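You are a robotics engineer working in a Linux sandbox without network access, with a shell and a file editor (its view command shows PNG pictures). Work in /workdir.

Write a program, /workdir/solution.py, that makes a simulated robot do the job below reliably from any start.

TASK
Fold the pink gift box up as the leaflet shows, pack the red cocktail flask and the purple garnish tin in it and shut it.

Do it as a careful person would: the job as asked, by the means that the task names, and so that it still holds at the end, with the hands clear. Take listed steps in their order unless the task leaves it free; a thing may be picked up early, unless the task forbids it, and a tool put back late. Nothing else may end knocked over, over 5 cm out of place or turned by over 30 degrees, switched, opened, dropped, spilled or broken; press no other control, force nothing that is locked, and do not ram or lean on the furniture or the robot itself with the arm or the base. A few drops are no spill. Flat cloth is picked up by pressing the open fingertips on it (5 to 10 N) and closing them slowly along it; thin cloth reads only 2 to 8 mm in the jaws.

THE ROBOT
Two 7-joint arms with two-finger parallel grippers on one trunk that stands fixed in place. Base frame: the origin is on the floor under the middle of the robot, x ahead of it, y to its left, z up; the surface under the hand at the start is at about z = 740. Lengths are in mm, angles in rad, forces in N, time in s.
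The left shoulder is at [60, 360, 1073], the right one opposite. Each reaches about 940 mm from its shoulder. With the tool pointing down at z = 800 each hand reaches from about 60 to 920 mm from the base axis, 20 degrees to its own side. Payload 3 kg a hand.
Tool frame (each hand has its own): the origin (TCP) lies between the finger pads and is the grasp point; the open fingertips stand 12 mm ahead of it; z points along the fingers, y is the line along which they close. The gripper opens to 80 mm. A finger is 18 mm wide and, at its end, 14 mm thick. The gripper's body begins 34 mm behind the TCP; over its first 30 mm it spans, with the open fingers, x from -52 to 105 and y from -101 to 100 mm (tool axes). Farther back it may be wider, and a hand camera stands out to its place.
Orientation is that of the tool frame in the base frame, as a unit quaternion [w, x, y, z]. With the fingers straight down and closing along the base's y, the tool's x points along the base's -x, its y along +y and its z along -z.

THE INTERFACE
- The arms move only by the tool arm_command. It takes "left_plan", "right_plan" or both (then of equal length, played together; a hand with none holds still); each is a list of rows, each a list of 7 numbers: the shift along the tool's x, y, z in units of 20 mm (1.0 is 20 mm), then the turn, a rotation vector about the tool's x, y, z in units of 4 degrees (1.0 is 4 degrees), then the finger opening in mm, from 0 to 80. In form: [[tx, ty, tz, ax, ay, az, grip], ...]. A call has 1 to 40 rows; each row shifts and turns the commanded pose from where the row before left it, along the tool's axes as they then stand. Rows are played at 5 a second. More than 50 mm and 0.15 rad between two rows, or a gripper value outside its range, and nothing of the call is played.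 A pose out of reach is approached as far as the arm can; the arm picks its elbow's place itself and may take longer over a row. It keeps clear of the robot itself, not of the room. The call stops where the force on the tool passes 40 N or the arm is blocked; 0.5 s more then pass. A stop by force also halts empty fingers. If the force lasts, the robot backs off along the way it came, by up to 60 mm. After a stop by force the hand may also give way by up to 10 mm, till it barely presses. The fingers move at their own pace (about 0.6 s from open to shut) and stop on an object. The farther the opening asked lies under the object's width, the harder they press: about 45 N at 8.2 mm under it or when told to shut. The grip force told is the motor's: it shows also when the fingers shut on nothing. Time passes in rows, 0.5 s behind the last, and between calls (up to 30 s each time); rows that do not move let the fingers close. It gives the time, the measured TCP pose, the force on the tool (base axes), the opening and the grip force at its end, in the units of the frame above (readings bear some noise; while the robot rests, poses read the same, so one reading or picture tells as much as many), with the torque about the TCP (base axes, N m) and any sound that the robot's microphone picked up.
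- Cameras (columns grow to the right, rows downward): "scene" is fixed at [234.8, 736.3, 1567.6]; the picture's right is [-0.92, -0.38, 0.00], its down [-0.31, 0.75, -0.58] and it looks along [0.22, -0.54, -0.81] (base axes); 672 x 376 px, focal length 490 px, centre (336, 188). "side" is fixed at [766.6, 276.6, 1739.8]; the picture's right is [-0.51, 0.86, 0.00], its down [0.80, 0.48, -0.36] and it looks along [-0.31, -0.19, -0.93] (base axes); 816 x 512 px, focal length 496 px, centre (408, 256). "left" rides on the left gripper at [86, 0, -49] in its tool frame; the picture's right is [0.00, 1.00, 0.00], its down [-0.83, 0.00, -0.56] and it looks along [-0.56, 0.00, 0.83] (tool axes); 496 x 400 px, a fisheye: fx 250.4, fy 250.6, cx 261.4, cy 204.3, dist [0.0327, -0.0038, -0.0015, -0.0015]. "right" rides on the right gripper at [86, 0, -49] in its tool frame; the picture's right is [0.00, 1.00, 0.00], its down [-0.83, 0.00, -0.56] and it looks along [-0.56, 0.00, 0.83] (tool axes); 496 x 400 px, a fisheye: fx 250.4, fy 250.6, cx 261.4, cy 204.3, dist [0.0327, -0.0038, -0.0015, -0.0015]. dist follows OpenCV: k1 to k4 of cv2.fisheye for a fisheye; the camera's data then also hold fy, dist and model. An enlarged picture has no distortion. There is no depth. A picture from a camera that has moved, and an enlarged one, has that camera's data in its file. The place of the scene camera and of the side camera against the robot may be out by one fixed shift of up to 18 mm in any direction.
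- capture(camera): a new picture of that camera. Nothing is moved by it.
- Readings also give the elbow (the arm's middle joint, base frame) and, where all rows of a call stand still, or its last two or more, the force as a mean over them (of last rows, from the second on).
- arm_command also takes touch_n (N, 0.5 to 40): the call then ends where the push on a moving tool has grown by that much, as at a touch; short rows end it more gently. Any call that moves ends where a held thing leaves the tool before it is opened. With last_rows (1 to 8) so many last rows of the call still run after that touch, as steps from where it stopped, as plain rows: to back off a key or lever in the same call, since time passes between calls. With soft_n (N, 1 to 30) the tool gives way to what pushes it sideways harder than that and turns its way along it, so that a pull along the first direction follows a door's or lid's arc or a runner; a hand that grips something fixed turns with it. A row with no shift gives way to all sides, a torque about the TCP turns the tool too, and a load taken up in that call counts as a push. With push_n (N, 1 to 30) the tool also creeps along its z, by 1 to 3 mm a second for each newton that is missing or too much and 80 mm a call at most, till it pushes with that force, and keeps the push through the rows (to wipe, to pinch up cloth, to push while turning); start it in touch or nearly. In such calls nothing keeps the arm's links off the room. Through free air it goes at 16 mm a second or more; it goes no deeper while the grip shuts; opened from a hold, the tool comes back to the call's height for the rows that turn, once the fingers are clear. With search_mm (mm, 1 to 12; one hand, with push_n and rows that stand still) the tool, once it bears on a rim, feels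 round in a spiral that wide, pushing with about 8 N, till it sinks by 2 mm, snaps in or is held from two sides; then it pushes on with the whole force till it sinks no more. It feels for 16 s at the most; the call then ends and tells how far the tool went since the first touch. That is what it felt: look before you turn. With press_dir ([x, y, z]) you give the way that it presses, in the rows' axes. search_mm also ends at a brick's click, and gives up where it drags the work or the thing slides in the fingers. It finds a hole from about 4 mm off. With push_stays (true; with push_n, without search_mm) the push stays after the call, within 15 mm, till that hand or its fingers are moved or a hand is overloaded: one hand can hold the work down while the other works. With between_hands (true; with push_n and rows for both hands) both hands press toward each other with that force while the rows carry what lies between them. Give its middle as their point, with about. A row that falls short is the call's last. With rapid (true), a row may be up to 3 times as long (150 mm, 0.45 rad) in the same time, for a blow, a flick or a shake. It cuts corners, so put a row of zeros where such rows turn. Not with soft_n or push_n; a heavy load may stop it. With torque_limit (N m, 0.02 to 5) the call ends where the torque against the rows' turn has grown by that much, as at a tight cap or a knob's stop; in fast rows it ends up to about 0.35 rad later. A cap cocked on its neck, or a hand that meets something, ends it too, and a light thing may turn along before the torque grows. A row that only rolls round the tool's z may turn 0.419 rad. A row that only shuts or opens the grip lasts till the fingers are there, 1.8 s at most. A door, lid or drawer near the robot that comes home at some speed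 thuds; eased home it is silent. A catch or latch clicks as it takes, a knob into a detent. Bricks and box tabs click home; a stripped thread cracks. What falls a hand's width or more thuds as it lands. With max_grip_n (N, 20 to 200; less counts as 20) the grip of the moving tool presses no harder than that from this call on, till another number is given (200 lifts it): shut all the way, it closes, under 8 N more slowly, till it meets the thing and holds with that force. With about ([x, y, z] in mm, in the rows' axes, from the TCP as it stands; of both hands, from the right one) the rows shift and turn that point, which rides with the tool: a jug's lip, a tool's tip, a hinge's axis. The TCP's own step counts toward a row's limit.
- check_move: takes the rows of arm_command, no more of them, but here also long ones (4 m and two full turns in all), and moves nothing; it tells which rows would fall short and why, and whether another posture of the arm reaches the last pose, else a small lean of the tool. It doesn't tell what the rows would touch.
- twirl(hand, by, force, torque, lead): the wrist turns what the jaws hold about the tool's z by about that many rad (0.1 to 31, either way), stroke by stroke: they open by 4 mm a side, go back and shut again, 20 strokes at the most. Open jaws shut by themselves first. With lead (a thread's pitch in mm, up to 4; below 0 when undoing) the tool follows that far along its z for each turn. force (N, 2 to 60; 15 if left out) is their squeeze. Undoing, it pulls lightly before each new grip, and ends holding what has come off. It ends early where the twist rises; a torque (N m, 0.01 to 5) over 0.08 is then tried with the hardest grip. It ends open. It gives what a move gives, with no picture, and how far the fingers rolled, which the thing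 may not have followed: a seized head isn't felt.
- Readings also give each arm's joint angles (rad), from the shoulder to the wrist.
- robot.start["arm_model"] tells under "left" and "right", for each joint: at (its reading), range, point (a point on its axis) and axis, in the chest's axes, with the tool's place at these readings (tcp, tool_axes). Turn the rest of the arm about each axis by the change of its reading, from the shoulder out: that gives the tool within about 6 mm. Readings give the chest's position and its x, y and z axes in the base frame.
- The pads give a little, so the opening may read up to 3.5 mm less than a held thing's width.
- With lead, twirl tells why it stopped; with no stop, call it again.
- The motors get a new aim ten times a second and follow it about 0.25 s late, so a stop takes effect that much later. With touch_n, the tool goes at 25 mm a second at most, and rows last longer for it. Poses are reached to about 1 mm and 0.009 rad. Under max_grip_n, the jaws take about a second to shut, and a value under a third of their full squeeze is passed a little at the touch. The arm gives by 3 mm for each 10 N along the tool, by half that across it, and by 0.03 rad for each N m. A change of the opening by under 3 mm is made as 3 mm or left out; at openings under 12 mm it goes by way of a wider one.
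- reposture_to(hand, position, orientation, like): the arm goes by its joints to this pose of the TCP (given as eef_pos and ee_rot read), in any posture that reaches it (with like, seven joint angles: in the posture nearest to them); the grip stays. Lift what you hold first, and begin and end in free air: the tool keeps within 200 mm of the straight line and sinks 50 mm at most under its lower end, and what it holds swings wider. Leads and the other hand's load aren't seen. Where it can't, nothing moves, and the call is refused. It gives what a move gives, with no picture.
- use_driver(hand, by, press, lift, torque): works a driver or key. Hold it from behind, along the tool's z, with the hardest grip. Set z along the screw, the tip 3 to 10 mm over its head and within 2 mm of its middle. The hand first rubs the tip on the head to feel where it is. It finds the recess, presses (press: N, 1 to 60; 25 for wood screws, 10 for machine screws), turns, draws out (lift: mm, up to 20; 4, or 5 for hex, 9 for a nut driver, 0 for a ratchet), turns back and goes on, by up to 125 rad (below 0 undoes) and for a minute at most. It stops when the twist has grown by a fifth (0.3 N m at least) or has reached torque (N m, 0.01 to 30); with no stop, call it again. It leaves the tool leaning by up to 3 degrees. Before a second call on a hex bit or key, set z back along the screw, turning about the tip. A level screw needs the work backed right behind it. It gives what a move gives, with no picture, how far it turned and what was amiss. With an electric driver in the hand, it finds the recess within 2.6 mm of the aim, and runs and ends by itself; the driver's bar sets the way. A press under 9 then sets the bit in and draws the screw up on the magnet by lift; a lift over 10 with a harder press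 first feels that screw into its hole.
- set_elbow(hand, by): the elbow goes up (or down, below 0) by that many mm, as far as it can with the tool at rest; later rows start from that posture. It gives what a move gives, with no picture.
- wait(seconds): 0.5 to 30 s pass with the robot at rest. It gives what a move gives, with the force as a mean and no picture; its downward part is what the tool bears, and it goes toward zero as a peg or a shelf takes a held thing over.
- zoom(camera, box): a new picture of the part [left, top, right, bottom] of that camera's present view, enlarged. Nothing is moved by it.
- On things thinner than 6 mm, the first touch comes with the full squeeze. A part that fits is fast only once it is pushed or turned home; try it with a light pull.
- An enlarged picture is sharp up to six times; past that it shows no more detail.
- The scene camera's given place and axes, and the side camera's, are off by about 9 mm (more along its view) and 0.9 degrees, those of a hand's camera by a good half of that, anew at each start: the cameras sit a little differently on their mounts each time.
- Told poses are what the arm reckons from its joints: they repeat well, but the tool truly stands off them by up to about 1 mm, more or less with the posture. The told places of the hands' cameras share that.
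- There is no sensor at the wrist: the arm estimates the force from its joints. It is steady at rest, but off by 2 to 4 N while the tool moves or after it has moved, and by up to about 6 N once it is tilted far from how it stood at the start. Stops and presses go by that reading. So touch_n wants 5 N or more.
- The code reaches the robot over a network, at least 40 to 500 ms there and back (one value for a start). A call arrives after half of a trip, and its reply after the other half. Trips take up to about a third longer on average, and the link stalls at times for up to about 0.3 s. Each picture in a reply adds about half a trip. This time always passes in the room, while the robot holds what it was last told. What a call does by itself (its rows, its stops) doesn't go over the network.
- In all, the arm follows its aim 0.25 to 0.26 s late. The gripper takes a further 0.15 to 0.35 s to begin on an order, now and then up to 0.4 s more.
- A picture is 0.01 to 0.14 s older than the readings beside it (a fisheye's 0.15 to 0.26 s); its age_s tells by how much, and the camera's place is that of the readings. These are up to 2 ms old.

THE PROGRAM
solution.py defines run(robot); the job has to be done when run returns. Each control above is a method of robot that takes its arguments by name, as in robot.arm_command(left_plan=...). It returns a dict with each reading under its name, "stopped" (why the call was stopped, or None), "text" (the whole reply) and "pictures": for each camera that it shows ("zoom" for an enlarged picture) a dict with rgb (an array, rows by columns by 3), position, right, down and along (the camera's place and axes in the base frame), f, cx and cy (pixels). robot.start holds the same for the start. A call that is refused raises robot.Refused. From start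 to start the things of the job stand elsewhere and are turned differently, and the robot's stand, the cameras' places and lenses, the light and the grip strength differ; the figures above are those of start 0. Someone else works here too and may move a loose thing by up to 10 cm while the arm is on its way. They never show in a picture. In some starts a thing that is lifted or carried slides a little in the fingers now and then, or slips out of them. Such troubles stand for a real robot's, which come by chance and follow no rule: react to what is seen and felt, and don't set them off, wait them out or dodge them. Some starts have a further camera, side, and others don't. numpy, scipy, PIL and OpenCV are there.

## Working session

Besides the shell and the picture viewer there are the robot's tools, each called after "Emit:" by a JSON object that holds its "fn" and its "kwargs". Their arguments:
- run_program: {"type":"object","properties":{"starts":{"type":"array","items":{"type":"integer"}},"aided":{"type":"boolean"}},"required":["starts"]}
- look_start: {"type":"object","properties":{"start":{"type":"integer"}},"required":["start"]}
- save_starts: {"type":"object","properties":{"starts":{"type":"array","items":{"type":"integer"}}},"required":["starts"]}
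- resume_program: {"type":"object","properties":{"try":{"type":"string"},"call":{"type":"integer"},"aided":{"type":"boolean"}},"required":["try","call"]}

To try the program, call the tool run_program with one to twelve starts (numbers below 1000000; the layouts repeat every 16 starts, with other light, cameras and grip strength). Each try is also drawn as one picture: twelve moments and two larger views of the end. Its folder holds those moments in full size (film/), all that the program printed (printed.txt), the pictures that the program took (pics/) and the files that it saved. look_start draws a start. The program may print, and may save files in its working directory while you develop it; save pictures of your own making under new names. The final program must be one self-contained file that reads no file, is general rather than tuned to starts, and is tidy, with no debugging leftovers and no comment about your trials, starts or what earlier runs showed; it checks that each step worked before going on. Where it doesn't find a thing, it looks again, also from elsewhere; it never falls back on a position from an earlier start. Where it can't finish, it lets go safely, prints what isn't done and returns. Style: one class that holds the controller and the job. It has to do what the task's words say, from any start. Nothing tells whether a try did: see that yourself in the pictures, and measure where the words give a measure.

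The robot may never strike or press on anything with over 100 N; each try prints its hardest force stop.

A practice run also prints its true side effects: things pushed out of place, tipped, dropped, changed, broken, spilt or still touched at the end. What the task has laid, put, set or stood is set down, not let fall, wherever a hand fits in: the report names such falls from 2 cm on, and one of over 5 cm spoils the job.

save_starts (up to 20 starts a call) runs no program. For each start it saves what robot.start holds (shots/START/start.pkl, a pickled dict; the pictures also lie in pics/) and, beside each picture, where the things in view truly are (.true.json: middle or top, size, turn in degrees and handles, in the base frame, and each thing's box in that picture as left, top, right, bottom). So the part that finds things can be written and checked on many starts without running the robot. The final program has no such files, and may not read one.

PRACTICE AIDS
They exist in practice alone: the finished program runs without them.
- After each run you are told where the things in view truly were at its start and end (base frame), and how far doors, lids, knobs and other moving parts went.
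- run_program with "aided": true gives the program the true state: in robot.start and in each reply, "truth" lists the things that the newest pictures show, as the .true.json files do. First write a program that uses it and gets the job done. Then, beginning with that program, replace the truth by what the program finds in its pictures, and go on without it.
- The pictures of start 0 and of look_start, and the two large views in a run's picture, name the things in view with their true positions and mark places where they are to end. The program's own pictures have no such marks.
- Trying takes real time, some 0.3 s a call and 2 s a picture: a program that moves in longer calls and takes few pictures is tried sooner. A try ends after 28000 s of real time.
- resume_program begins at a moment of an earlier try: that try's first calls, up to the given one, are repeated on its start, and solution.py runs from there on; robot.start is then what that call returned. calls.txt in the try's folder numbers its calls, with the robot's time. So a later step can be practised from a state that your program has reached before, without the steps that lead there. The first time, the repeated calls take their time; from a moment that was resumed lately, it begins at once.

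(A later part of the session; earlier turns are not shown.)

Emit:
{"fn": "run_program", "kwargs": {"starts": [108,109,110,111,112,113,114,115,116,117,118,119], "aided": false}}

```text
start 108: the program ran to its end; ended at 896 s after 540 calls; force stops 0; side effects: none; picture: runs/076_start108/film.png
truly, at the start (base frame, mm): pink gift box middle [540.0, 20.0, 741.0], turned -161.0 degrees; red cocktail flask middle [736.0, -340.0, 749.0], turned 154.0 degrees; pink gift box inside top [541.0, 19.0, 743.0], turned -161.0 degrees; purple garnish tin middle [437.0, -267.0, 748.0], turned 166.0 degrees; pink gift box left side middle [638.0, 54.0, 741.0], turned to -0.0 degrees (shut 90.0, open 0.0); pink gift box left front ear middle [602.0, 156.0, 741.0], turned to -0.0 degrees (shut 90.0, open 0.0); leaflet middle [781.0, 319.0, 873.0], turned -86.0 degrees; pink gift box front wall middle [505.0, 122.0, 741.0], turned to -0.0 degrees (shut 90.0, open 0.0); pink gift box wall top middle [495.0, 151.0, 741.0], turned to -0.0 degrees (shut 90.0, open 0.0); pink gift box left back ear middle [673.0, -47.0, 741.0], turned to 0.0 degrees (shut 90.0, open 0.0); pink gift box inner wall middle [485.0, 178.0, 741.0], turned to -0.0 degrees (shut 90.0, open 0.0); pink gift box back wall middle [576.0, -82.0, 741.0], turned to -0.0 degrees (shut 90.0, open 0.0); pink gift box right side middle [443.0, -14.0, 741.0], turned to -0.0 degrees (shut 90.0, open 0.0); pink gift box right front ear middle [408.0, 88.0, 741.0], turned to -0.0 degrees (shut 90.0, open 0.0); pink gift box lid flap middle [643.0, -272.0, 741.0], turned to 0.0 degrees (shut 90.0, open 0.0); pink gift box left lid wing middle [699.0, -152.0, 741.0], turned to 0.0 degrees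 (shut 90.0, open 0.0)
truly, at the end (base frame, mm): pink gift box middle [451.0, 171.0, 741.0], turned -178.0 degrees; red cocktail flask middle [447.0, 191.0, 752.0], turned 92.0 degrees; pink gift box inside top [451.0, 169.0, 743.0], turned -178.0 degrees; purple garnish tin middle [454.0, 134.0, 751.0], turned 78.0 degrees; red oak chip tin middle [445.0, 620.0, 763.0], turned -90.0 degrees; blue almond dish middle [550.0, 615.0, 754.0], turned -90.0 degrees; small whisky glass middle [550.0, 697.0, 780.0], turned -90.0 degrees; pink gift box wall top middle [448.0, 250.0, 795.0], turned to 90.4 degrees (shut 90.0, open 0.0); oak smoker top middle [442.0, 713.0, 759.0], turned -90.0 degrees; pink gift box front wall middle [448.0, 253.0, 768.0], turned to 89.5 degrees (shut 90.0, open 0.0); pink gift box lid flap middle [449.0, 241.0, 776.0], turned to 88.2 degrees (shut 90.0, open 0.0); pink gift box left front ear middle [496.0, 251.0, 768.0], turned to 89.6 degrees (shut 90.0, open 0.0); pink gift box inner wall middle [448.0, 246.0, 768.0], turned to 88.8 degrees (shut 90.0, open 0.0); pink gift box right front ear middle [401.0, 248.0, 768.0], turned to 89.6 degrees (shut 90.0, open 0.0); pink gift box back wall middle [454.0, 88.0, 768.0], turned to 87.5 degrees (shut 90.0, open 0.0); pink gift box right back ear middle [407.0, 91.0, 768.0], turned to 89.5 degrees (shut 90.0, open 0.0)
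truly, parts that move: pink gift box left side turns from 90 (shut) to 0 (open) degrees: -0 at the start, -0 to 132.4 on the way, 89.2 at the end; pink gift box left front ear turns from 90 (shut) to 0 (open) degrees: -0 at the start, -0 to 139.9 on the way, 89.6 at the end; pink gift box front wall turns from 90 (shut) to 0 (open) degrees: -0 at the start, -1.6 to 90.5 on the way, 89.5 at the end; pink gift box wall top turns from 90 (shut) to 0 (open) degrees: -0 at the start, -0.3 to 97.8 on the way, 90.4 at the end; pink gift box left back ear turns from 90 (shut) to 0 (open) degrees: 0 at the start, 0 to 141.9 on the way, 89.4 at the end; pink gift box inner wall turns from 90 (shut) to 0 (open) degrees: -0 at the start, -0.2 to 102.5 on the way, 88.8 at the end; pink gift box back wall turns from 90 (shut) to 0 (open) degrees: -0 at the start, -2.2 to 90.5 on the way, 87.5 at the end; pink gift box right side turns from 90 (shut) to 0 (open) degrees: -0 at the start, -0 to 126.7 on the way, 90.2 at the end
The box is folded, packed and shut.

start 109: the program ran to its end; ended at 977 s after 579 calls; force stops 0; side effects: none; picture: runs/076_start109/film.png
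truly, at the start (base frame, mm): pink gift box middle [521.0, 226.0, 741.0], turned 153.0 degrees; red cocktail flask middle [493.0, -211.0, 749.0], turned -21.0 degrees; pink gift box inside top [520.0, 224.0, 743.0], turned 153.0 degrees; purple garnish tin middle [743.0, -183.0, 748.0], turned -46.0 degrees; pink gift box front wall middle [570.0, 323.0, 741.0], turned to -0.0 degrees (shut 90.0, open 0.0); pink gift box wall top middle [583.0, 349.0, 741.0], turned to -0.0 degrees (shut 90.0, open 0.0); pink gift box inner wall middle [596.0, 376.0, 741.0], turned to -0.0 degrees (shut 90.0, open 0.0); leaflet middle [786.0, 434.0, 873.0], turned -86.0 degrees; pink gift box left front ear middle [661.0, 276.0, 741.0], turned to -0.0 degrees (shut 90.0, open 0.0); pink gift box right front ear middle [477.0, 368.0, 741.0], turned to -0.0 degrees (shut 90.0, open 0.0); pink gift box left side middle [614.0, 180.0, 741.0], turned to -0.0 degrees (shut 90.0, open 0.0); pink gift box right side middle [429.0, 272.0, 741.0], turned to -0.0 degrees (shut 90.0, open 0.0); pink gift box left lid wing middle [508.0, -8.0, 741.0], turned to 0.0 degrees (shut 90.0, open 0.0); pink gift box back wall middle [473.0, 129.0, 741.0], turned to -0.0 degrees (shut 90.0, open 0.0); pink gift box left back ear middle [565.0, 83.0, 741.0], turned to 0.0 degrees (shut 90.0, open 0.0); pink gift box right back ear middle [381.0, 176.0, 741.0], turned to 0.0 degrees (shut 90.0, open 0.0)
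truly, at the end (base frame, mm): pink gift box middle [452.0, 166.0, 741.0], turned -178.0 degrees; red cocktail flask middle [450.0, 185.0, 752.0], turned -89.0 degrees; pink gift box inside top [452.0, 164.0, 743.0], turned -178.0 degrees; purple garnish tin middle [452.0, 124.0, 751.0], turned -134.0 degrees; red oak chip tin middle [445.0, 720.0, 763.0], turned -90.0 degrees; pink gift box wall top middle [449.0, 245.0, 794.0], turned to 90.6 degrees (shut 90.0, open 0.0); pink gift box front wall middle [449.0, 248.0, 768.0], turned to 89.5 degrees (shut 90.0, open 0.0); blue almond dish middle [550.0, 715.0, 754.0], turned -90.0 degrees; pink gift box back wall middle [454.0, 83.0, 768.0], turned to 87.8 degrees (shut 90.0, open 0.0); pink gift box left front ear middle [497.0, 246.0, 768.0], turned to 89.6 degrees (shut 90.0, open 0.0); pink gift box right back ear middle [407.0, 86.0, 768.0], turned to 89.5 degrees (shut 90.0, open 0.0); pink gift box inner wall middle [449.0, 241.0, 768.0], turned to 88.6 degrees (shut 90.0, open 0.0); pink gift box lid flap middle [449.0, 236.0, 772.0], turned to 87.3 degrees (shut 90.0, open 0.0); pink gift box right front ear middle [402.0, 243.0, 768.0], turned to 89.6 degrees (shut 90.0, open 0.0); pink gift box left back ear middle [502.0, 89.0, 768.0], turned to 89.5 degrees (shut 90.0, open 0.0); leaflet middle [786.0, 434.0, 873.0], turned -86.0 degrees
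truly, parts that move: pink gift box front wall turns from 90 (shut) to 0 (open) degrees: -0 at the start, -2.2 to 90.5 on the way, 89.5 at the end; pink gift box wall top turns from 90 (shut) to 0 (open) degrees: -0 at the start, -0.7 to 98.1 on the way, 90.6 at the end; pink gift box inner wall turns from 90 (shut) to 0 (open) degrees: -0 at the start, -0.5 to 100.6 on the way, 88.6 at the end; pink gift box left front ear turns from 90 (shut) to 0 (open) degrees: -0 at the start, -0 to 141.6 on the way, 89.6 at the end; pink gift box right front ear turns from 90 (shut) to 0 (open) degrees: -0 at the start, -0 to 141.2 on the way, 89.6 at the end; pink gift box left side turns from 90 (shut) to 0 (open) degrees: -0 at the start, -0 to 133.5 on the way, 89.3 at the end; pink gift box right side turns from 90 (shut) to 0 (open) degrees: -0 at the start, -0 to 126.8 on the way, 89.5 at the end; pink gift box left lid wing turns from 90 (shut) to 0 (open) degrees: 0 at the start, 0 to 154.7 on the way, 92.2 at the end
The box is folded, packed and shut.

start 110: the program ran to its end; ended at 989 s after 509 calls; force stops 0; side effects: none; picture: runs/076_start110/film.png
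truly, at the start (base frame, mm): pink gift box middle [606.0, 106.0, 741.0], turned 161.0 degrees; red cocktail flask middle [597.0, -326.0, 749.0], turned 54.0 degrees; pink gift box inside top [606.0, 105.0, 743.0], turned 161.0 degrees; purple garnish tin middle [832.0, -370.0, 748.0], turned 38.0 degrees; pink gift box lid flap middle [507.0, -187.0, 741.0], turned to 0.0 degrees (shut 90.0, open 0.0); pink gift box right back ear middle [474.0, 37.0, 741.0], turned to 0.0 degrees (shut 90.0, open 0.0); pink gift box right side middle [508.0, 139.0, 741.0], turned to -0.0 degrees (shut 90.0, open 0.0); pink gift box left lid wing middle [625.0, -127.0, 741.0], turned to 0.0 degrees (shut 90.0, open 0.0); pink gift box back wall middle [571.0, 4.0, 741.0], turned to -0.0 degrees (shut 90.0, open 0.0); pink gift box lid middle [538.0, -94.0, 741.0], turned to 0.0 degrees (shut 90.0, open 0.0); pink gift box right lid wing middle [450.0, -68.0, 741.0], turned to 0.0 degrees (shut 90.0, open 0.0); pink gift box right front ear middle [543.0, 241.0, 741.0], turned to -0.0 degrees (shut 90.0, open 0.0); pink gift box front wall middle [641.0, 209.0, 741.0], turned to -0.0 degrees (shut 90.0, open 0.0); pink gift box left back ear middle [669.0, -29.0, 741.0], turned to 0.0 degrees (shut 90.0, open 0.0); pink gift box left side middle [704.0, 73.0, 741.0], turned to -0.0 degrees (shut 90.0, open 0.0); pink gift box wall top middle [650.0, 237.0, 741.0], turned to -0.0 degrees (shut 90.0, open 0.0)
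truly, at the end (base frame, mm): pink gift box middle [556.0, 198.0, 741.0], turned -178.0 degrees; pink gift box inside top [556.0, 197.0, 743.0], turned -178.0 degrees; purple garnish tin middle [559.0, 161.0, 751.0], turned -51.0 degrees; red oak chip tin middle [545.0, 620.0, 763.0], turned -90.0 degrees; pink gift box wall top middle [554.0, 277.0, 795.0], turned to 88.2 degrees (shut 90.0, open 0.0); pink gift box right front ear middle [507.0, 275.0, 768.0], turned to 89.6 degrees (shut 90.0, open 0.0); pink gift box front wall middle [554.0, 280.0, 768.0], turned to 89.5 degrees (shut 90.0, open 0.0); pink gift box lid flap middle [554.0, 269.0, 776.0], turned to 88.2 degrees (shut 90.0, open 0.0); blue almond dish middle [650.0, 615.0, 754.0], turned -90.0 degrees; oak smoker top middle [542.0, 713.0, 759.0], turned -90.0 degrees; pink gift box inner wall middle [554.0, 273.0, 769.0], turned to 91.1 degrees (shut 90.0, open 0.0); pink gift box left front ear middle [601.0, 278.0, 768.0], turned to 89.6 degrees (shut 90.0, open 0.0); small whisky glass middle [650.0, 697.0, 780.0], turned -90.0 degrees; pink gift box right back ear middle [511.0, 119.0, 768.0], turned to 89.5 degrees (shut 90.0, open 0.0); pink gift box right lid wing middle [484.0, 193.0, 776.0], turned to 90.4 degrees (shut 90.0, open 0.0); pink gift box lid middle [556.0, 191.0, 796.0], turned to 91.4 degrees (shut 90.0, open 0.0)
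truly, parts that move: pink gift box lid flap turns from 90 (shut) to 0 (open) degrees: 0 at the start, 0 to 112.7 on the way, 88.2 at the end; pink gift box right back ear turns from 90 (shut) to 0 (open) degrees: 0 at the start, 0 to 138.3 on the way, 89.5 at the end; pink gift box right side turns from 90 (shut) to 0 (open) degrees: -0 at the start, -0 to 126.2 on the way, 90.1 at the end; pink gift box left lid wing turns from 90 (shut) to 0 (open) degrees: 0 at the start, 0 to 152.6 on the way, 91.1 at the end; pink gift box back wall turns from 90 (shut) to 0 (open) degrees: -0 at the start, -2.2 to 90.5 on the way, 87.5 at the end; pink gift box lid turns from 90 (shut) to 0 (open) degrees: 0 at the start, -1 to 91.4 on the way, 91.4 at the end; pink gift box right lid wing turns from 90 (shut) to 0 (open) degrees: 0 at the start, -0.1 to 151.4 on the way, 90.4 at the end; pink gift box right front ear turns from 90 (shut) to 0 (open) degrees: -0 at the start, -0 to 136.2 on the way, 89.6 at the end
The box is folded, packed and shut.

start 111: the program ran to its end; ended at 1016 s after 599 calls; force stops 1, the hardest at 40 N; side effects: none; picture: runs/076_start111/film.png
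truly, at the start (base frame, mm): pink gift box middle [686.0, 156.0, 741.0], turned 11.0 degrees; red cocktail flask middle [829.0, -237.0, 749.0], turned 148.0 degrees; pink gift box inside top [686.0, 158.0, 743.0], turned 11.0 degrees; purple garnish tin middle [604.0, -243.0, 748.0], turned -164.0 degrees; pink gift box left side middle [585.0, 136.0, 741.0], turned to -0.0 degrees (shut 90.0, open 0.0); pink gift box left back ear middle [564.0, 241.0, 741.0], turned to 0.0 degrees (shut 90.0, open 0.0); pink gift box back wall middle [665.0, 262.0, 741.0], turned to -0.0 degrees (shut 90.0, open 0.0); pink gift box left front ear middle [607.0, 30.0, 741.0], turned to -0.0 degrees (shut 90.0, open 0.0); pink gift box front wall middle [708.0, 50.0, 741.0], turned to -0.0 degrees (shut 90.0, open 0.0); pink gift box right side middle [788.0, 177.0, 741.0], turned to -0.0 degrees (shut 90.0, open 0.0); pink gift box right back ear middle [766.0, 282.0, 741.0], turned to 0.0 degrees (shut 90.0, open 0.0); pink gift box left lid wing middle [553.0, 348.0, 741.0], turned to 0.0 degrees (shut 90.0, open 0.0); pink gift box lid middle [644.0, 363.0, 741.0], turned to 0.0 degrees (shut 90.0, open 0.0); pink gift box wall top middle [714.0, 21.0, 741.0], turned to -0.0 degrees (shut 90.0, open 0.0); pink gift box inner wall middle [720.0, -8.0, 741.0], turned to -0.0 degrees (shut 90.0, open 0.0); pink gift box right front ear middle [809.0, 71.0, 741.0], turned to -0.0 degrees (shut 90.0, open 0.0)
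truly, at the end (base frame, mm): pink gift box middle [604.0, 185.0, 741.0], turned -178.0 degrees; red cocktail flask middle [597.0, 205.0, 752.0], turned 92.0 degrees; pink gift box inside top [604.0, 183.0, 743.0], turned -178.0 degrees; purple garnish tin middle [605.0, 147.0, 751.0], turned 108.0 degrees; red oak chip tin middle [595.0, 620.0, 763.0], turned -90.0 degrees; pink gift box wall top middle [602.0, 264.0, 795.0], turned to 88.6 degrees (shut 90.0, open 0.0); pink gift box right front ear middle [554.0, 262.0, 768.0], turned to 89.6 degrees (shut 90.0, open 0.0); oak smoker top middle [592.0, 713.0, 759.0], turned -90.0 degrees; pink gift box front wall middle [602.0, 267.0, 768.0], turned to 89.5 degrees (shut 90.0, open 0.0); pink gift box lid flap middle [602.0, 255.0, 774.0], turned to 87.8 degrees (shut 90.0, open 0.0); pink gift box inner wall middle [602.0, 260.0, 768.0], turned to 90.6 degrees (shut 90.0, open 0.0); blue almond dish middle [700.0, 615.0, 754.0], turned -90.0 degrees; pink gift box right back ear middle [559.0, 105.0, 768.0], turned to 89.5 degrees (shut 90.0, open 0.0); pink gift box left front ear middle [649.0, 265.0, 768.0], turned to 89.6 degrees (shut 90.0, open 0.0); pink gift box back wall middle [606.0, 102.0, 768.0], turned to 87.6 degrees (shut 90.0, open 0.0); small whisky glass middle [700.0, 697.0, 780.0], turned -90.0 degrees
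truly, parts that move: pink gift box left side turns from 90 (shut) to 0 (open) degrees: -0 at the start, -0 to 126.6 on the way, 89.2 at the end; pink gift box left back ear turns from 90 (shut) to 0 (open) degrees: 0 at the start, 0 to 140.9 on the way, 89.4 at the end; pink gift box back wall turns from 90 (shut) to 0 (open) degrees: -0 at the start, -2.3 to 90.5 on the way, 87.6 at the end; pink gift box left front ear turns from 90 (shut) to 0 (open) degrees: -0 at the start, -0 to 139.6 on the way, 89.6 at the end; pink gift box front wall turns from 90 (shut) to 0 (open) degrees: -0 at the start, -0.4 to 90.7 on the way, 89.5 at the end; pink gift box right side turns from 90 (shut) to 0 (open) degrees: -0 at the start, -0 to 134.7 on the way, 89.7 at the end; pink gift box right back ear turns from 90 (shut) to 0 (open) degrees: 0 at the start, -0.5 to 141.5 on the way, 89.5 at the end; pink gift box left lid wing turns from 90 (shut) to 0 (open) degrees: 0 at the start, 0 to 155 on the way, 92.3 at the end
raise the near side: stopped in row 12 (right hand): the force on the tool passed its limit at 40 N (the readings are from after the stop); the commanded pose is now the measured one
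The box is folded, packed and shut.

start 112: the program ran to its end; ended at 1205 s after 590 calls; force stops 0; side effects: none; picture: runs/076_start112/film.png
truly, at the start (base frame, mm): pink gift box middle [458.0, 306.0, 741.0], turned -176.0 degrees; red cocktail flask middle [666.0, -131.0, 749.0], turned -35.0 degrees; pink gift box inside top [458.0, 304.0, 743.0], turned -176.0 degrees; purple garnish tin middle [408.0, -93.0, 748.0], turned 162.0 degrees; pink gift box lid flap middle [481.0, -3.0, 741.0], turned to 0.0 degrees (shut 90.0, open 0.0); pink gift box left front ear middle [553.0, 421.0, 741.0], turned to -0.0 degrees (shut 90.0, open 0.0); pink gift box front wall middle [450.0, 414.0, 741.0], turned to -0.0 degrees (shut 90.0, open 0.0); pink gift box wall top middle [448.0, 444.0, 741.0], turned to -0.0 degrees (shut 90.0, open 0.0); pink gift box left side middle [561.0, 314.0, 741.0], turned to -0.0 degrees (shut 90.0, open 0.0); pink gift box inner wall middle [446.0, 473.0, 741.0], turned to -0.0 degrees (shut 90.0, open 0.0); pink gift box lid middle [474.0, 95.0, 741.0], turned to 0.0 degrees (shut 90.0, open 0.0); pink gift box left lid wing middle [567.0, 99.0, 741.0], turned to 0.0 degrees (shut 90.0, open 0.0); pink gift box right front ear middle [348.0, 406.0, 741.0], turned to -0.0 degrees (shut 90.0, open 0.0); leaflet middle [780.0, 341.0, 873.0], turned -88.0 degrees; pink gift box right side middle [355.0, 298.0, 741.0], turned to -0.0 degrees (shut 90.0, open 0.0); pink gift box right lid wing middle [382.0, 85.0, 741.0], turned to 0.0 degrees (shut 90.0, open 0.0)
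truly, at the end (base frame, mm): pink gift box middle [448.0, 165.0, 741.0], turned -178.0 degrees; pink gift box inside top [448.0, 163.0, 743.0], turned -178.0 degrees; purple garnish tin middle [448.0, 124.0, 751.0], turned 73.0 degrees; pink gift box wall top middle [446.0, 244.0, 795.0], turned to 90.1 degrees (shut 90.0, open 0.0); pink gift box front wall middle [446.0, 247.0, 768.0], turned to 89.5 degrees (shut 90.0, open 0.0); pink gift box back wall middle [451.0, 82.0, 768.0], turned to 87.6 degrees (shut 90.0, open 0.0); pink gift box left front ear middle [493.0, 245.0, 768.0], turned to 89.6 degrees (shut 90.0, open 0.0); pink gift box right back ear middle [404.0, 85.0, 768.0], turned to 89.5 degrees (shut 90.0, open 0.0); pink gift box lid flap middle [446.0, 235.0, 773.0], turned to 87.4 degrees (shut 90.0, open 0.0); pink gift box inner wall middle [446.0, 240.0, 768.0], turned to 89.1 degrees (shut 90.0, open 0.0); pink gift box right front ear middle [398.0, 242.0, 768.0], turned to 89.6 degrees (shut 90.0, open 0.0); pink gift box left back ear middle [498.0, 88.0, 768.0], turned to 89.4 degrees (shut 90.0, open 0.0); blue almond dish middle [550.0, 765.0, 754.0], turned -90.0 degrees; pink gift box lid middle [449.0, 158.0, 795.0], turned to 92.3 degrees (shut 90.0, open 0.0); leaflet middle [780.0, 341.0, 873.0], turned -88.0 degrees; pink gift box right lid wing middle [377.0, 159.0, 774.0], turned to 90.2 degrees (shut 90.0, open 0.0)
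truly, parts that move: pink gift box lid flap turns from 90 (shut) to 0 (open) degrees: 0 at the start, 0 to 115.9 on the way, 87.4 at the end; pink gift box left front ear turns from 90 (shut) to 0 (open) degrees: -0 at the start, -0 to 141 on the way, 89.6 at the end; pink gift box front wall turns from 90 (shut) to 0 (open) degrees: -0 at the start, -2.9 to 90.6 on the way, 89.5 at the end; pink gift box wall top turns from 90 (shut) to 0 (open) degrees: -0 at the start, -0.9 to 97.6 on the way, 90.1 at the end; pink gift box left side turns from 90 (shut) to 0 (open) degrees: -0 at the start, -0 to 133.6 on the way, 89.3 at the end; pink gift box inner wall turns from 90 (shut) to 0 (open) degrees: -0 at the start, -0.6 to 101.3 on the way, 89.1 at the end; pink gift box lid turns from 90 (shut) to 0 (open) degrees: 0 at the start, -1 to 92.3 on the way, 92.3 at the end; pink gift box left lid wing turns from 90 (shut) to 0 (open) degrees: 0 at the start, 0 to 154.7 on the way, 92.2 at the end
raise the far side: the right hand finds no way
The box is folded, packed and shut.

start 113: the program ran to its end; ended at 1106 s after 596 calls; force stops 0; side effects: none; picture: runs/076_start113/film.png
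truly, at the start (base frame, mm): pink gift box middle [545.0, 201.0, 741.0], turned -163.0 degrees; red cocktail flask middle [483.0, -146.0, 749.0], turned 141.0 degrees; pink gift box inside top [546.0, 199.0, 743.0], turned -163.0 degrees; purple garnish tin middle [730.0, -186.0, 748.0], turned -81.0 degrees; pink gift box lid flap middle [634.0, -96.0, 741.0], turned to 0.0 degrees (shut 90.0, open 0.0); pink gift box right lid wing middle [518.0, -31.0, 741.0], turned to 0.0 degrees (shut 90.0, open 0.0); pink gift box lid middle [606.0, -2.0, 741.0], turned to 0.0 degrees (shut 90.0, open 0.0); pink gift box wall top middle [506.0, 333.0, 741.0], turned to -0.0 degrees (shut 90.0, open 0.0); pink gift box front wall middle [515.0, 305.0, 741.0], turned to -0.0 degrees (shut 90.0, open 0.0); pink gift box inner wall middle [498.0, 362.0, 741.0], turned to -0.0 degrees (shut 90.0, open 0.0); pink gift box left front ear middle [614.0, 333.0, 741.0], turned to -0.0 degrees (shut 90.0, open 0.0); pink gift box left lid wing middle [695.0, 22.0, 741.0], turned to 0.0 degrees (shut 90.0, open 0.0); pink gift box right front ear middle [416.0, 275.0, 741.0], turned to -0.0 degrees (shut 90.0, open 0.0); pink gift box left side middle [644.0, 230.0, 741.0], turned to -0.0 degrees (shut 90.0, open 0.0); pink gift box right back ear middle [477.0, 68.0, 741.0], turned to 0.0 degrees (shut 90.0, open 0.0); pink gift box back wall middle [576.0, 97.0, 741.0], turned to -0.0 degrees (shut 90.0, open 0.0)
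truly, at the end (base frame, mm): pink gift box middle [504.0, 186.0, 741.0], turned -178.0 degrees; red cocktail flask middle [502.0, 208.0, 752.0], turned -88.0 degrees; pink gift box inside top [504.0, 185.0, 743.0], turned -178.0 degrees; purple garnish tin middle [502.0, 145.0, 751.0], turned -170.0 degrees; pink gift box wall top middle [502.0, 265.0, 795.0], turned to 90.2 degrees (shut 90.0, open 0.0); pink gift box right front ear middle [454.0, 263.0, 768.0], turned to 89.6 degrees (shut 90.0, open 0.0); pink gift box front wall middle [501.0, 268.0, 768.0], turned to 89.5 degrees (shut 90.0, open 0.0); pink gift box lid flap middle [502.0, 256.0, 775.0], turned to 88.2 degrees (shut 90.0, open 0.0); pink gift box inner wall middle [502.0, 261.0, 768.0], turned to 89.0 degrees (shut 90.0, open 0.0); pink gift box left front ear middle [549.0, 266.0, 768.0], turned to 89.6 degrees (shut 90.0, open 0.0); pink gift box right back ear middle [459.0, 106.0, 768.0], turned to 89.5 degrees (shut 90.0, open 0.0); red oak chip tin middle [495.0, 770.0, 763.0], turned -90.0 degrees; pink gift box back wall middle [506.0, 104.0, 768.0], turned to 87.6 degrees (shut 90.0, open 0.0); pink gift box left back ear middle [554.0, 109.0, 768.0], turned to 89.4 degrees (shut 90.0, open 0.0); pink gift box lid middle [504.0, 179.0, 796.0], turned to 91.4 degrees (shut 90.0, open 0.0); pink gift box right lid wing middle [432.0, 181.0, 775.0], turned to 89.7 degrees (shut 90.0, open 0.0)
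truly, parts that move: pink gift box lid flap turns from 90 (shut) to 0 (open) degrees: 0 at the start, 0 to 113.8 on the way, 88.2 at the end; pink gift box right lid wing turns from 90 (shut) to 0 (open) degrees: 0 at the start, -0.2 to 153.1 on the way, 89.7 at the end; pink gift box lid turns from 90 (shut) to 0 (open) degrees: 0 at the start, -1.2 to 91.4 on the way, 91.4 at the end; pink gift box wall top turns from 90 (shut) to 0 (open) degrees: -0 at the start, -0.3 to 98.1 on the way, 90.2 at the end; pink gift box front wall turns from 90 (shut) to 0 (open) degrees: -0 at the start, -1.8 to 90.5 on the way, 89.5 at the end; pink gift box inner wall turns from 90 (shut) to 0 (open) degrees: -0 at the start, -0.2 to 106.8 on the way, 89 at the end; pink gift box left front ear turns from 90 (shut) to 0 (open) degrees: -0 at the start, -0 to 138.8 on the way, 89.6 at the end; pink gift box left lid wing turns from 90 (shut) to 0 (open) degrees: 0 at the start, 0 to 153.7 on the way, 91.8 at the end
The box is folded, packed and shut.

start 114: the program ran to its end; ended at 1052 s after 592 calls; force stops 0; side effects: none; picture: runs/076_start114/film.png
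truly, at the start (base frame, mm): pink gift box middle [555.0, 152.0, 741.0], turned -168.0 degrees; red cocktail flask middle [618.0, -227.0, 749.0], turned -91.0 degrees; pink gift box inside top [555.0, 150.0, 743.0], turned -168.0 degrees; purple garnish tin middle [444.0, -122.0, 748.0], turned -172.0 degrees; pink gift box left front ear middle [632.0, 279.0, 741.0], turned to -0.0 degrees (shut 90.0, open 0.0); pink gift box wall top middle [525.0, 287.0, 741.0], turned to -0.0 degrees (shut 90.0, open 0.0); pink gift box inner wall middle [518.0, 315.0, 741.0], turned to -0.0 degrees (shut 90.0, open 0.0); pink gift box front wall middle [531.0, 258.0, 741.0], turned to -0.0 degrees (shut 90.0, open 0.0); leaflet middle [824.0, 393.0, 873.0], turned -81.0 degrees; pink gift box left side middle [655.0, 174.0, 741.0], turned to -0.0 degrees (shut 90.0, open 0.0); pink gift box right lid wing middle [511.0, -78.0, 741.0], turned to 0.0 degrees (shut 90.0, open 0.0); pink gift box lid flap middle [622.0, -150.0, 741.0], turned to 0.0 degrees (shut 90.0, open 0.0); pink gift box lid middle [600.0, -54.0, 741.0], turned to 0.0 degrees (shut 90.0, open 0.0); pink gift box right front ear middle [431.0, 235.0, 741.0], turned to -0.0 degrees (shut 90.0, open 0.0); pink gift box right side middle [454.0, 129.0, 741.0], turned to -0.0 degrees (shut 90.0, open 0.0); pink gift box right back ear middle [477.0, 25.0, 741.0], turned to 0.0 degrees (shut 90.0, open 0.0)
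truly, at the end (base frame, mm): pink gift box middle [492.0, 177.0, 741.0], turned -179.0 degrees; red cocktail flask middle [491.0, 197.0, 752.0], turned -90.0 degrees; pink gift box inside top [492.0, 175.0, 743.0], turned -179.0 degrees; purple garnish tin middle [494.0, 138.0, 751.0], turned 98.0 degrees; pink gift box wall top middle [491.0, 256.0, 794.0], turned to 90.8 degrees (shut 90.0, open 0.0); red oak chip tin middle [495.0, 720.0, 763.0], turned -90.0 degrees; pink gift box front wall middle [491.0, 259.0, 768.0], turned to 89.5 degrees (shut 90.0, open 0.0); pink gift box right front ear middle [444.0, 255.0, 768.0], turned to 89.6 degrees (shut 90.0, open 0.0); pink gift box lid flap middle [491.0, 247.0, 774.0], turned to 87.8 degrees (shut 90.0, open 0.0); pink gift box inner wall middle [491.0, 252.0, 768.0], turned to 88.4 degrees (shut 90.0, open 0.0); pink gift box left front ear middle [538.0, 256.0, 768.0], turned to 89.6 degrees (shut 90.0, open 0.0); pink gift box right back ear middle [447.0, 98.0, 768.0], turned to 89.5 degrees (shut 90.0, open 0.0); pink gift box back wall middle [494.0, 94.0, 768.0], turned to 87.6 degrees (shut 90.0, open 0.0); blue almond dish middle [600.0, 715.0, 754.0], turned -90.0 degrees; pink gift box left back ear middle [541.0, 100.0, 768.0], turned to 89.4 degrees (shut 90.0, open 0.0); pink gift box lid middle [493.0, 170.0, 795.0], turned to 91.8 degrees (shut 90.0, open 0.0)
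truly, parts that move: pink gift box left front ear turns from 90 (shut) to 0 (open) degrees: -0 at the start, -0 to 139.9 on the way, 89.6 at the end; pink gift box wall top turns from 90 (shut) to 0 (open) degrees: -0 at the start, -0.4 to 97.9 on the way, 90.8 at the end; pink gift box inner wall turns from 90 (shut) to 0 (open) degrees: -0 at the start, -0.3 to 101.6 on the way, 88.4 at the end; pink gift box front wall turns from 90 (shut) to 0 (open) degrees: -0 at the start, -1.8 to 90.6 on the way, 89.5 at the end; pink gift box left side turns from 90 (shut) to 0 (open) degrees: -0 at the start, -0 to 133.5 on the way, 89.3 at the end; pink gift box right lid wing turns from 90 (shut) to 0 (open) degrees: 0 at the start, -0.7 to 153 on the way, 89.5 at the end; pink gift box lid flap turns from 90 (shut) to 0 (open) degrees: 0 at the start, 0 to 111.9 on the way, 87.8 at the end; pink gift box lid turns from 90 (shut) to 0 (open) degrees: 0 at the start, -1 to 91.8 on the way, 91.8 at the end
The box is folded, packed and shut.

start 115: the program ran to its end; ended at 1022 s after 680 calls; force stops 0; side effects: none; picture: runs/076_start115/film.png
truly, at the start (base frame, mm): pink gift box middle [649.0, 300.0, 741.0], turned 17.0 degrees; red cocktail flask middle [631.0, -22.0, 749.0], turned 77.0 degrees; pink gift box inside top [649.0, 301.0, 743.0], turned 17.0 degrees; purple garnish tin middle [865.0, 46.0, 748.0], turned 150.0 degrees; pink gift box left back ear middle [519.0, 371.0, 741.0], turned to 0.0 degrees (shut 90.0, open 0.0); pink gift box back wall middle [617.0, 403.0, 741.0], turned to -0.0 degrees (shut 90.0, open 0.0); pink gift box left lid wing middle [497.0, 477.0, 741.0], turned to 0.0 degrees (shut 90.0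, open 0.0); pink gift box left side middle [551.0, 269.0, 741.0], turned to -0.0 degrees (shut 90.0, open 0.0); pink gift box lid middle [586.0, 501.0, 741.0], turned to 0.0 degrees (shut 90.0, open 0.0); pink gift box right back ear middle [715.0, 433.0, 741.0], turned to 0.0 degrees (shut 90.0, open 0.0); pink gift box right lid wing middle [673.0, 532.0, 741.0], turned to 0.0 degrees (shut 90.0, open 0.0); pink gift box right side middle [748.0, 330.0, 741.0], turned to -0.0 degrees (shut 90.0, open 0.0); pink gift box lid flap middle [557.0, 595.0, 741.0], turned to 0.0 degrees (shut 90.0, open 0.0); pink gift box left front ear middle [583.0, 166.0, 741.0], turned to -0.0 degrees (shut 90.0, open 0.0); pink gift box front wall middle [682.0, 196.0, 741.0], turned to -0.0 degrees (shut 90.0, open 0.0); pink gift box wall top middle [690.0, 168.0, 741.0], turned to -0.0 degrees (shut 90.0, open 0.0)
truly, at the end (base frame, mm): pink gift box middle [550.0, 197.0, 741.0], turned -180.0 degrees; red cocktail flask middle [547.0, 218.0, 752.0], turned 90.0 degrees; pink gift box inside top [550.0, 195.0, 743.0], turned -180.0 degrees; purple garnish tin middle [550.0, 162.0, 751.0], turned 60.0 degrees; pink gift box wall top middle [550.0, 275.0, 795.0], turned to 89.4 degrees (shut 90.0, open 0.0); pink gift box right front ear middle [502.0, 275.0, 768.0], turned to 89.6 degrees (shut 90.0, open 0.0); pink gift box front wall middle [550.0, 278.0, 768.0], turned to 89.5 degrees (shut 90.0, open 0.0); pink gift box lid flap middle [550.0, 267.0, 774.0], turned to 87.9 degrees (shut 90.0, open 0.0); pink gift box inner wall middle [550.0, 271.0, 768.0], turned to 89.9 degrees (shut 90.0, open 0.0); pink gift box left front ear middle [597.0, 275.0, 768.0], turned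 to 89.6 degrees (shut 90.0, open 0.0); pink gift box right back ear middle [503.0, 118.0, 768.0], turned to 89.5 degrees (shut 90.0, open 0.0); pink gift box right lid wing middle [479.0, 193.0, 775.0], turned to 91.6 degrees (shut 90.0, open 0.0); pink gift box lid middle [550.0, 189.0, 795.0], turned to 91.8 degrees (shut 90.0, open 0.0); pink gift box back wall middle [550.0, 114.0, 768.0], turned to 87.6 degrees (shut 90.0, open 0.0); pink gift box right side middle [474.0, 196.0, 768.0], turned to 90.0 degrees (shut 90.0, open 0.0); pink gift box left back ear middle [598.0, 118.0, 768.0], turned to 89.4 degrees (shut 90.0, open 0.0)
truly, parts that move: pink gift box left back ear turns from 90 (shut) to 0 (open) degrees: 0 at the start, 0 to 141.7 on the way, 89.4 at the end; pink gift box back wall turns from 90 (shut) to 0 (open) degrees: -0 at the start, -2.2 to 90.5 on the way, 87.6 at the end; pink gift box left lid wing turns from 90 (shut) to 0 (open) degrees: 0 at the start, 0 to 152.1 on the way, 90.7 at the end; pink gift box left side turns from 90 (shut) to 0 (open) degrees: -0 at the start, -0 to 126.3 on the way, 89.2 at the end; pink gift box lid turns from 90 (shut) to 0 (open) degrees: 0 at the start, -1.1 to 91.8 on the way, 91.8 at the end; pink gift box right back ear turns from 90 (shut) to 0 (open) degrees: 0 at the start, 0 to 139.2 on the way, 89.5 at the end; pink gift box right lid wing turns from 90 (shut) to 0 (open) degrees: 0 at the start, -0.2 to 153.5 on the way, 91.6 at the end; pink gift box right side turns from 90 (shut) to 0 (open) degrees: -0 at the start, -0 to 132.4 on the way, 90 at the end
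The box is folded, packed and shut.

start 116: the program ran to its end; ended at 902 s after 532 calls; force stops 0; side effects: none; picture: runs/076_start116/film.png
truly, at the start (base frame, mm): pink gift box middle [671.0, 89.0, 741.0], turned -160.0 degrees; red cocktail flask middle [585.0, -340.0, 749.0], turned -5.0 degrees; pink gift box inside top [671.0, 87.0, 743.0], turned -160.0 degrees; purple garnish tin middle [791.0, -290.0, 748.0], turned 149.0 degrees; pink gift box right front ear middle [536.0, 153.0, 741.0], turned to -0.0 degrees (shut 90.0, open 0.0); pink gift box front wall middle [633.0, 190.0, 741.0], turned to -0.0 degrees (shut 90.0, open 0.0); pink gift box wall top middle [622.0, 218.0, 741.0], turned to -0.0 degrees (shut 90.0, open 0.0); pink gift box inner wall middle [612.0, 246.0, 741.0], turned to -0.0 degrees (shut 90.0, open 0.0); pink gift box right side middle [574.0, 53.0, 741.0], turned to -0.0 degrees (shut 90.0, open 0.0); pink gift box left front ear middle [729.0, 225.0, 741.0], turned to -0.0 degrees (shut 90.0, open 0.0); pink gift box left side middle [767.0, 125.0, 741.0], turned to -0.0 degrees (shut 90.0, open 0.0); pink gift box right back ear middle [612.0, -48.0, 741.0], turned to 0.0 degrees (shut 90.0, open 0.0); pink gift box back wall middle [708.0, -13.0, 741.0], turned to -0.0 degrees (shut 90.0, open 0.0); pink gift box left back ear middle [805.0, 24.0, 741.0], turned to 0.0 degrees (shut 90.0, open 0.0)
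truly, at the end (base frame, mm): pink gift box middle [603.0, 177.0, 741.0], turned -177.0 degrees; red cocktail flask middle [600.0, 196.0, 752.0], turned -87.0 degrees; pink gift box inside top [604.0, 175.0, 743.0], turned -177.0 degrees; purple garnish tin middle [603.0, 136.0, 751.0], turned 69.0 degrees; red oak chip tin middle [595.0, 620.0, 763.0], turned -90.0 degrees; pink gift box wall top middle [599.0, 255.0, 795.0], turned to 89.7 degrees (shut 90.0, open 0.0); pink gift box right front ear middle [552.0, 252.0, 768.0], turned to 89.6 degrees (shut 90.0, open 0.0); oak smoker top middle [592.0, 713.0, 759.0], turned -90.0 degrees; pink gift box front wall middle [599.0, 259.0, 768.0], turned to 89.5 degrees (shut 90.0, open 0.0); blue almond dish middle [700.0, 615.0, 754.0], turned -90.0 degrees; pink gift box inner wall middle [599.0, 252.0, 768.0], turned to 89.6 degrees (shut 90.0, open 0.0); pink gift box lid flap middle [599.0, 247.0, 772.0], turned to 87.1 degrees (shut 90.0, open 0.0); pink gift box right back ear middle [561.0, 96.0, 768.0], turned to 89.5 degrees (shut 90.0, open 0.0); pink gift box left front ear middle [646.0, 258.0, 768.0], turned to 89.6 degrees (shut 90.0, open 0.0); pink gift box back wall middle [608.0, 94.0, 768.0], turned to 87.6 degrees (shut 90.0, open 0.0); small whisky glass middle [700.0, 697.0, 780.0], turned -90.0 degrees
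truly, parts that move: pink gift box right front ear turns from 90 (shut) to 0 (open) degrees: -0 at the start, -0 to 137.9 on the way, 89.6 at the end; pink gift box front wall turns from 90 (shut) to 0 (open) degrees: -0 at the start, -1.3 to 90.6 on the way, 89.5 at the end; pink gift box wall top turns from 90 (shut) to 0 (open) degrees: -0 at the start, -0.2 to 98.2 on the way, 89.7 at the end; pink gift box inner wall turns from 90 (shut) to 0 (open) degrees: -0 at the start, -0.1 to 107.9 on the way, 89.6 at the end; pink gift box right side turns from 90 (shut) to 0 (open) degrees: -0 at the start, -0 to 127.4 on the way, 90.1 at the end; pink gift box left front ear turns from 90 (shut) to 0 (open) degrees: -0 at the start, -0 to 142.1 on the way, 89.6 at the end; pink gift box left side turns from 90 (shut) to 0 (open) degrees: -0 at the start, -0 to 131.1 on the way, 89.3 at the end; pink gift box right back ear turns from 90 (shut) to 0 (open) degrees: 0 at the start, 0 to 139.3 on the way, 89.5 at the end
The box is folded, packed and shut.

start 117: the program ran to its end; ended at 958 s after 532 calls; force stops 0; side effects: none; picture: runs/076_start117/film.png
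truly, at the start (base frame, mm): pink gift box middle [588.0, 75.0, 741.0], turned 172.0 degrees; red cocktail flask middle [637.0, -339.0, 749.0], turned 161.0 degrees; pink gift box inside top [588.0, 74.0, 743.0], turned 172.0 degrees; purple garnish tin middle [532.0, -333.0, 748.0], turned -108.0 degrees; pink gift box right side middle [486.0, 90.0, 741.0], turned to -0.0 degrees (shut 90.0, open 0.0); pink gift box right back ear middle [471.0, -16.0, 741.0], turned to 0.0 degrees (shut 90.0, open 0.0); pink gift box right front ear middle [502.0, 197.0, 741.0], turned to -0.0 degrees (shut 90.0, open 0.0); pink gift box back wall middle [573.0, -32.0, 741.0], turned to -0.0 degrees (shut 90.0, open 0.0); pink gift box front wall middle [604.0, 182.0, 741.0], turned to -0.0 degrees (shut 90.0, open 0.0); pink gift box wall top middle [608.0, 212.0, 741.0], turned to -0.0 degrees (shut 90.0, open 0.0); pink gift box right lid wing middle [466.0, -124.0, 741.0], turned to 0.0 degrees (shut 90.0, open 0.0); pink gift box left side middle [690.0, 60.0, 741.0], turned to -0.0 degrees (shut 90.0, open 0.0); pink gift box inner wall middle [612.0, 241.0, 741.0], turned to -0.0 degrees (shut 90.0, open 0.0); pink gift box lid middle [558.0, -134.0, 741.0], turned to 0.0 degrees (shut 90.0, open 0.0); pink gift box left back ear middle [675.0, -46.0, 741.0], turned to 0.0 degrees (shut 90.0, open 0.0); pink gift box left front ear middle [706.0, 167.0, 741.0], turned to -0.0 degrees (shut 90.0, open 0.0)
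truly, at the end (base frame, mm): pink gift box middle [559.0, 196.0, 741.0], turned -179.0 degrees; red cocktail flask middle [557.0, 215.0, 752.0], turned 91.0 degrees; purple garnish tin middle [560.0, 158.0, 751.0], turned 164.0 degrees; red oak chip tin middle [545.0, 620.0, 763.0], turned -90.0 degrees; pink gift box wall top middle [558.0, 274.0, 795.0], turned to 90.1 degrees (shut 90.0, open 0.0); pink gift box right front ear middle [510.0, 273.0, 768.0], turned to 89.6 degrees (shut 90.0, open 0.0); blue almond dish middle [650.0, 615.0, 754.0], turned -90.0 degrees; oak smoker top middle [542.0, 713.0, 759.0], turned -90.0 degrees; pink gift box front wall middle [558.0, 277.0, 768.0], turned to 89.5 degrees (shut 90.0, open 0.0); pink gift box lid flap middle [558.0, 266.0, 774.0], turned to 88.3 degrees (shut 90.0, open 0.0); pink gift box inner wall middle [558.0, 270.0, 768.0], turned to 89.1 degrees (shut 90.0, open 0.0); pink gift box left front ear middle [605.0, 275.0, 768.0], turned to 89.6 degrees (shut 90.0, open 0.0); small whisky glass middle [650.0, 697.0, 780.0], turned -90.0 degrees; pink gift box right back ear middle [514.0, 116.0, 768.0], turned to 89.5 degrees (shut 90.0, open 0.0); pink gift box right lid wing middle [488.0, 191.0, 775.0], turned to 90.9 degrees (shut 90.0, open 0.0); pink gift box back wall middle [561.0, 113.0, 768.0], turned to 88.0 degrees (shut 90.0, open 0.0)
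truly, parts that move: pink gift box right side turns from 90 (shut) to 0 (open) degrees: -0 at the start, -0 to 126.3 on the way, 89.7 at the end; pink gift box right back ear turns from 90 (shut) to 0 (open) degrees: 0 at the start, 0 to 138.1 on the way, 89.5 at the end; pink gift box right front ear turns from 90 (shut) to 0 (open) degrees: -0 at the start, -0 to 135.4 on the way, 89.6 at the end; pink gift box back wall turns from 90 (shut) to 0 (open) degrees: -0 at the start, -2.3 to 90.5 on the way, 88 at the end; pink gift box front wall turns from 90 (shut) to 0 (open) degrees: -0 at the start, -2.1 to 90.6 on the way, 89.5 at the end; pink gift box wall top turns from 90 (shut) to 0 (open) degrees: -0 at the start, -0.5 to 98.3 on the way, 90.1 at the end; pink gift box right lid wing turns from 90 (shut) to 0 (open) degrees: 0 at the start, -0.1 to 152.1 on the way, 90.9 at the end; pink gift box left side turns from 90 (shut) to 0 (open) degrees: -0 at the start, -0 to 132.9 on the way, 89.2 at the end
The box is folded, packed and shut.

start 118: the program ran to its end; ended at 976 s after 623 calls; force stops 0; side effects: none; picture: runs/076_start118/film.png
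truly, at the start (base frame, mm): pink gift box middle [531.0, 234.0, 741.0], turned 163.0 degrees; red cocktail flask middle [584.0, -161.0, 749.0], turned 16.0 degrees; pink gift box inside top [531.0, 232.0, 743.0], turned 163.0 degrees; purple garnish tin middle [465.0, -154.0, 748.0], turned -42.0 degrees; pink gift box front wall middle [563.0, 337.0, 741.0], turned to -0.0 degrees (shut 90.0, open 0.0); pink gift box wall top middle [572.0, 366.0, 741.0], turned to -0.0 degrees (shut 90.0, open 0.0); pink gift box left front ear middle [661.0, 306.0, 741.0], turned to -0.0 degrees (shut 90.0, open 0.0); pink gift box inner wall middle [581.0, 394.0, 741.0], turned to -0.0 degrees (shut 90.0, open 0.0); pink gift box left side middle [630.0, 203.0, 741.0], turned to -0.0 degrees (shut 90.0, open 0.0); pink gift box right front ear middle [464.0, 367.0, 741.0], turned to -0.0 degrees (shut 90.0, open 0.0); pink gift box right side middle [433.0, 264.0, 741.0], turned to -0.0 degrees (shut 90.0, open 0.0); pink gift box left lid wing middle [556.0, 1.0, 741.0], turned to 0.0 degrees (shut 90.0, open 0.0); pink gift box lid flap middle [440.0, -62.0, 741.0], turned to 0.0 degrees (shut 90.0, open 0.0); pink gift box back wall middle [499.0, 130.0, 741.0], turned to -0.0 degrees (shut 90.0, open 0.0); pink gift box left back ear middle [598.0, 100.0, 741.0], turned to 0.0 degrees (shut 90.0, open 0.0); leaflet middle [841.0, 479.0, 873.0], turned -90.0 degrees
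truly, at the end (base frame, mm): pink gift box middle [497.0, 177.0, 741.0], turned -179.0 degrees; red cocktail flask middle [493.0, 196.0, 752.0], turned -89.0 degrees; pink gift box inside top [497.0, 175.0, 743.0], turned -179.0 degrees; purple garnish tin middle [496.0, 136.0, 751.0], turned -131.0 degrees; pink gift box wall top middle [496.0, 255.0, 794.0], turned to 90.9 degrees (shut 90.0, open 0.0); pink gift box front wall middle [496.0, 259.0, 768.0], turned to 89.5 degrees (shut 90.0, open 0.0); pink gift box right front ear middle [449.0, 254.0, 768.0], turned to 89.6 degrees (shut 90.0, open 0.0); pink gift box lid flap middle [496.0, 247.0, 773.0], turned to 87.6 degrees (shut 90.0, open 0.0); pink gift box inner wall middle [496.0, 251.0, 768.0], turned to 88.4 degrees (shut 90.0, open 0.0); pink gift box left front ear middle [543.0, 256.0, 768.0], turned to 89.6 degrees (shut 90.0, open 0.0); pink gift box right back ear middle [451.0, 97.0, 768.0], turned to 89.5 degrees (shut 90.0, open 0.0); pink gift box back wall middle [498.0, 94.0, 768.0], turned to 87.6 degrees (shut 90.0, open 0.0); red oak chip tin middle [495.0, 770.0, 763.0], turned -90.0 degrees; pink gift box left back ear middle [546.0, 99.0, 768.0], turned to 89.4 degrees (shut 90.0, open 0.0); pink gift box lid middle [497.0, 170.0, 795.0], turned to 92.1 degrees (shut 90.0, open 0.0); blue almond dish middle [600.0, 765.0, 754.0], turned -90.0 degrees
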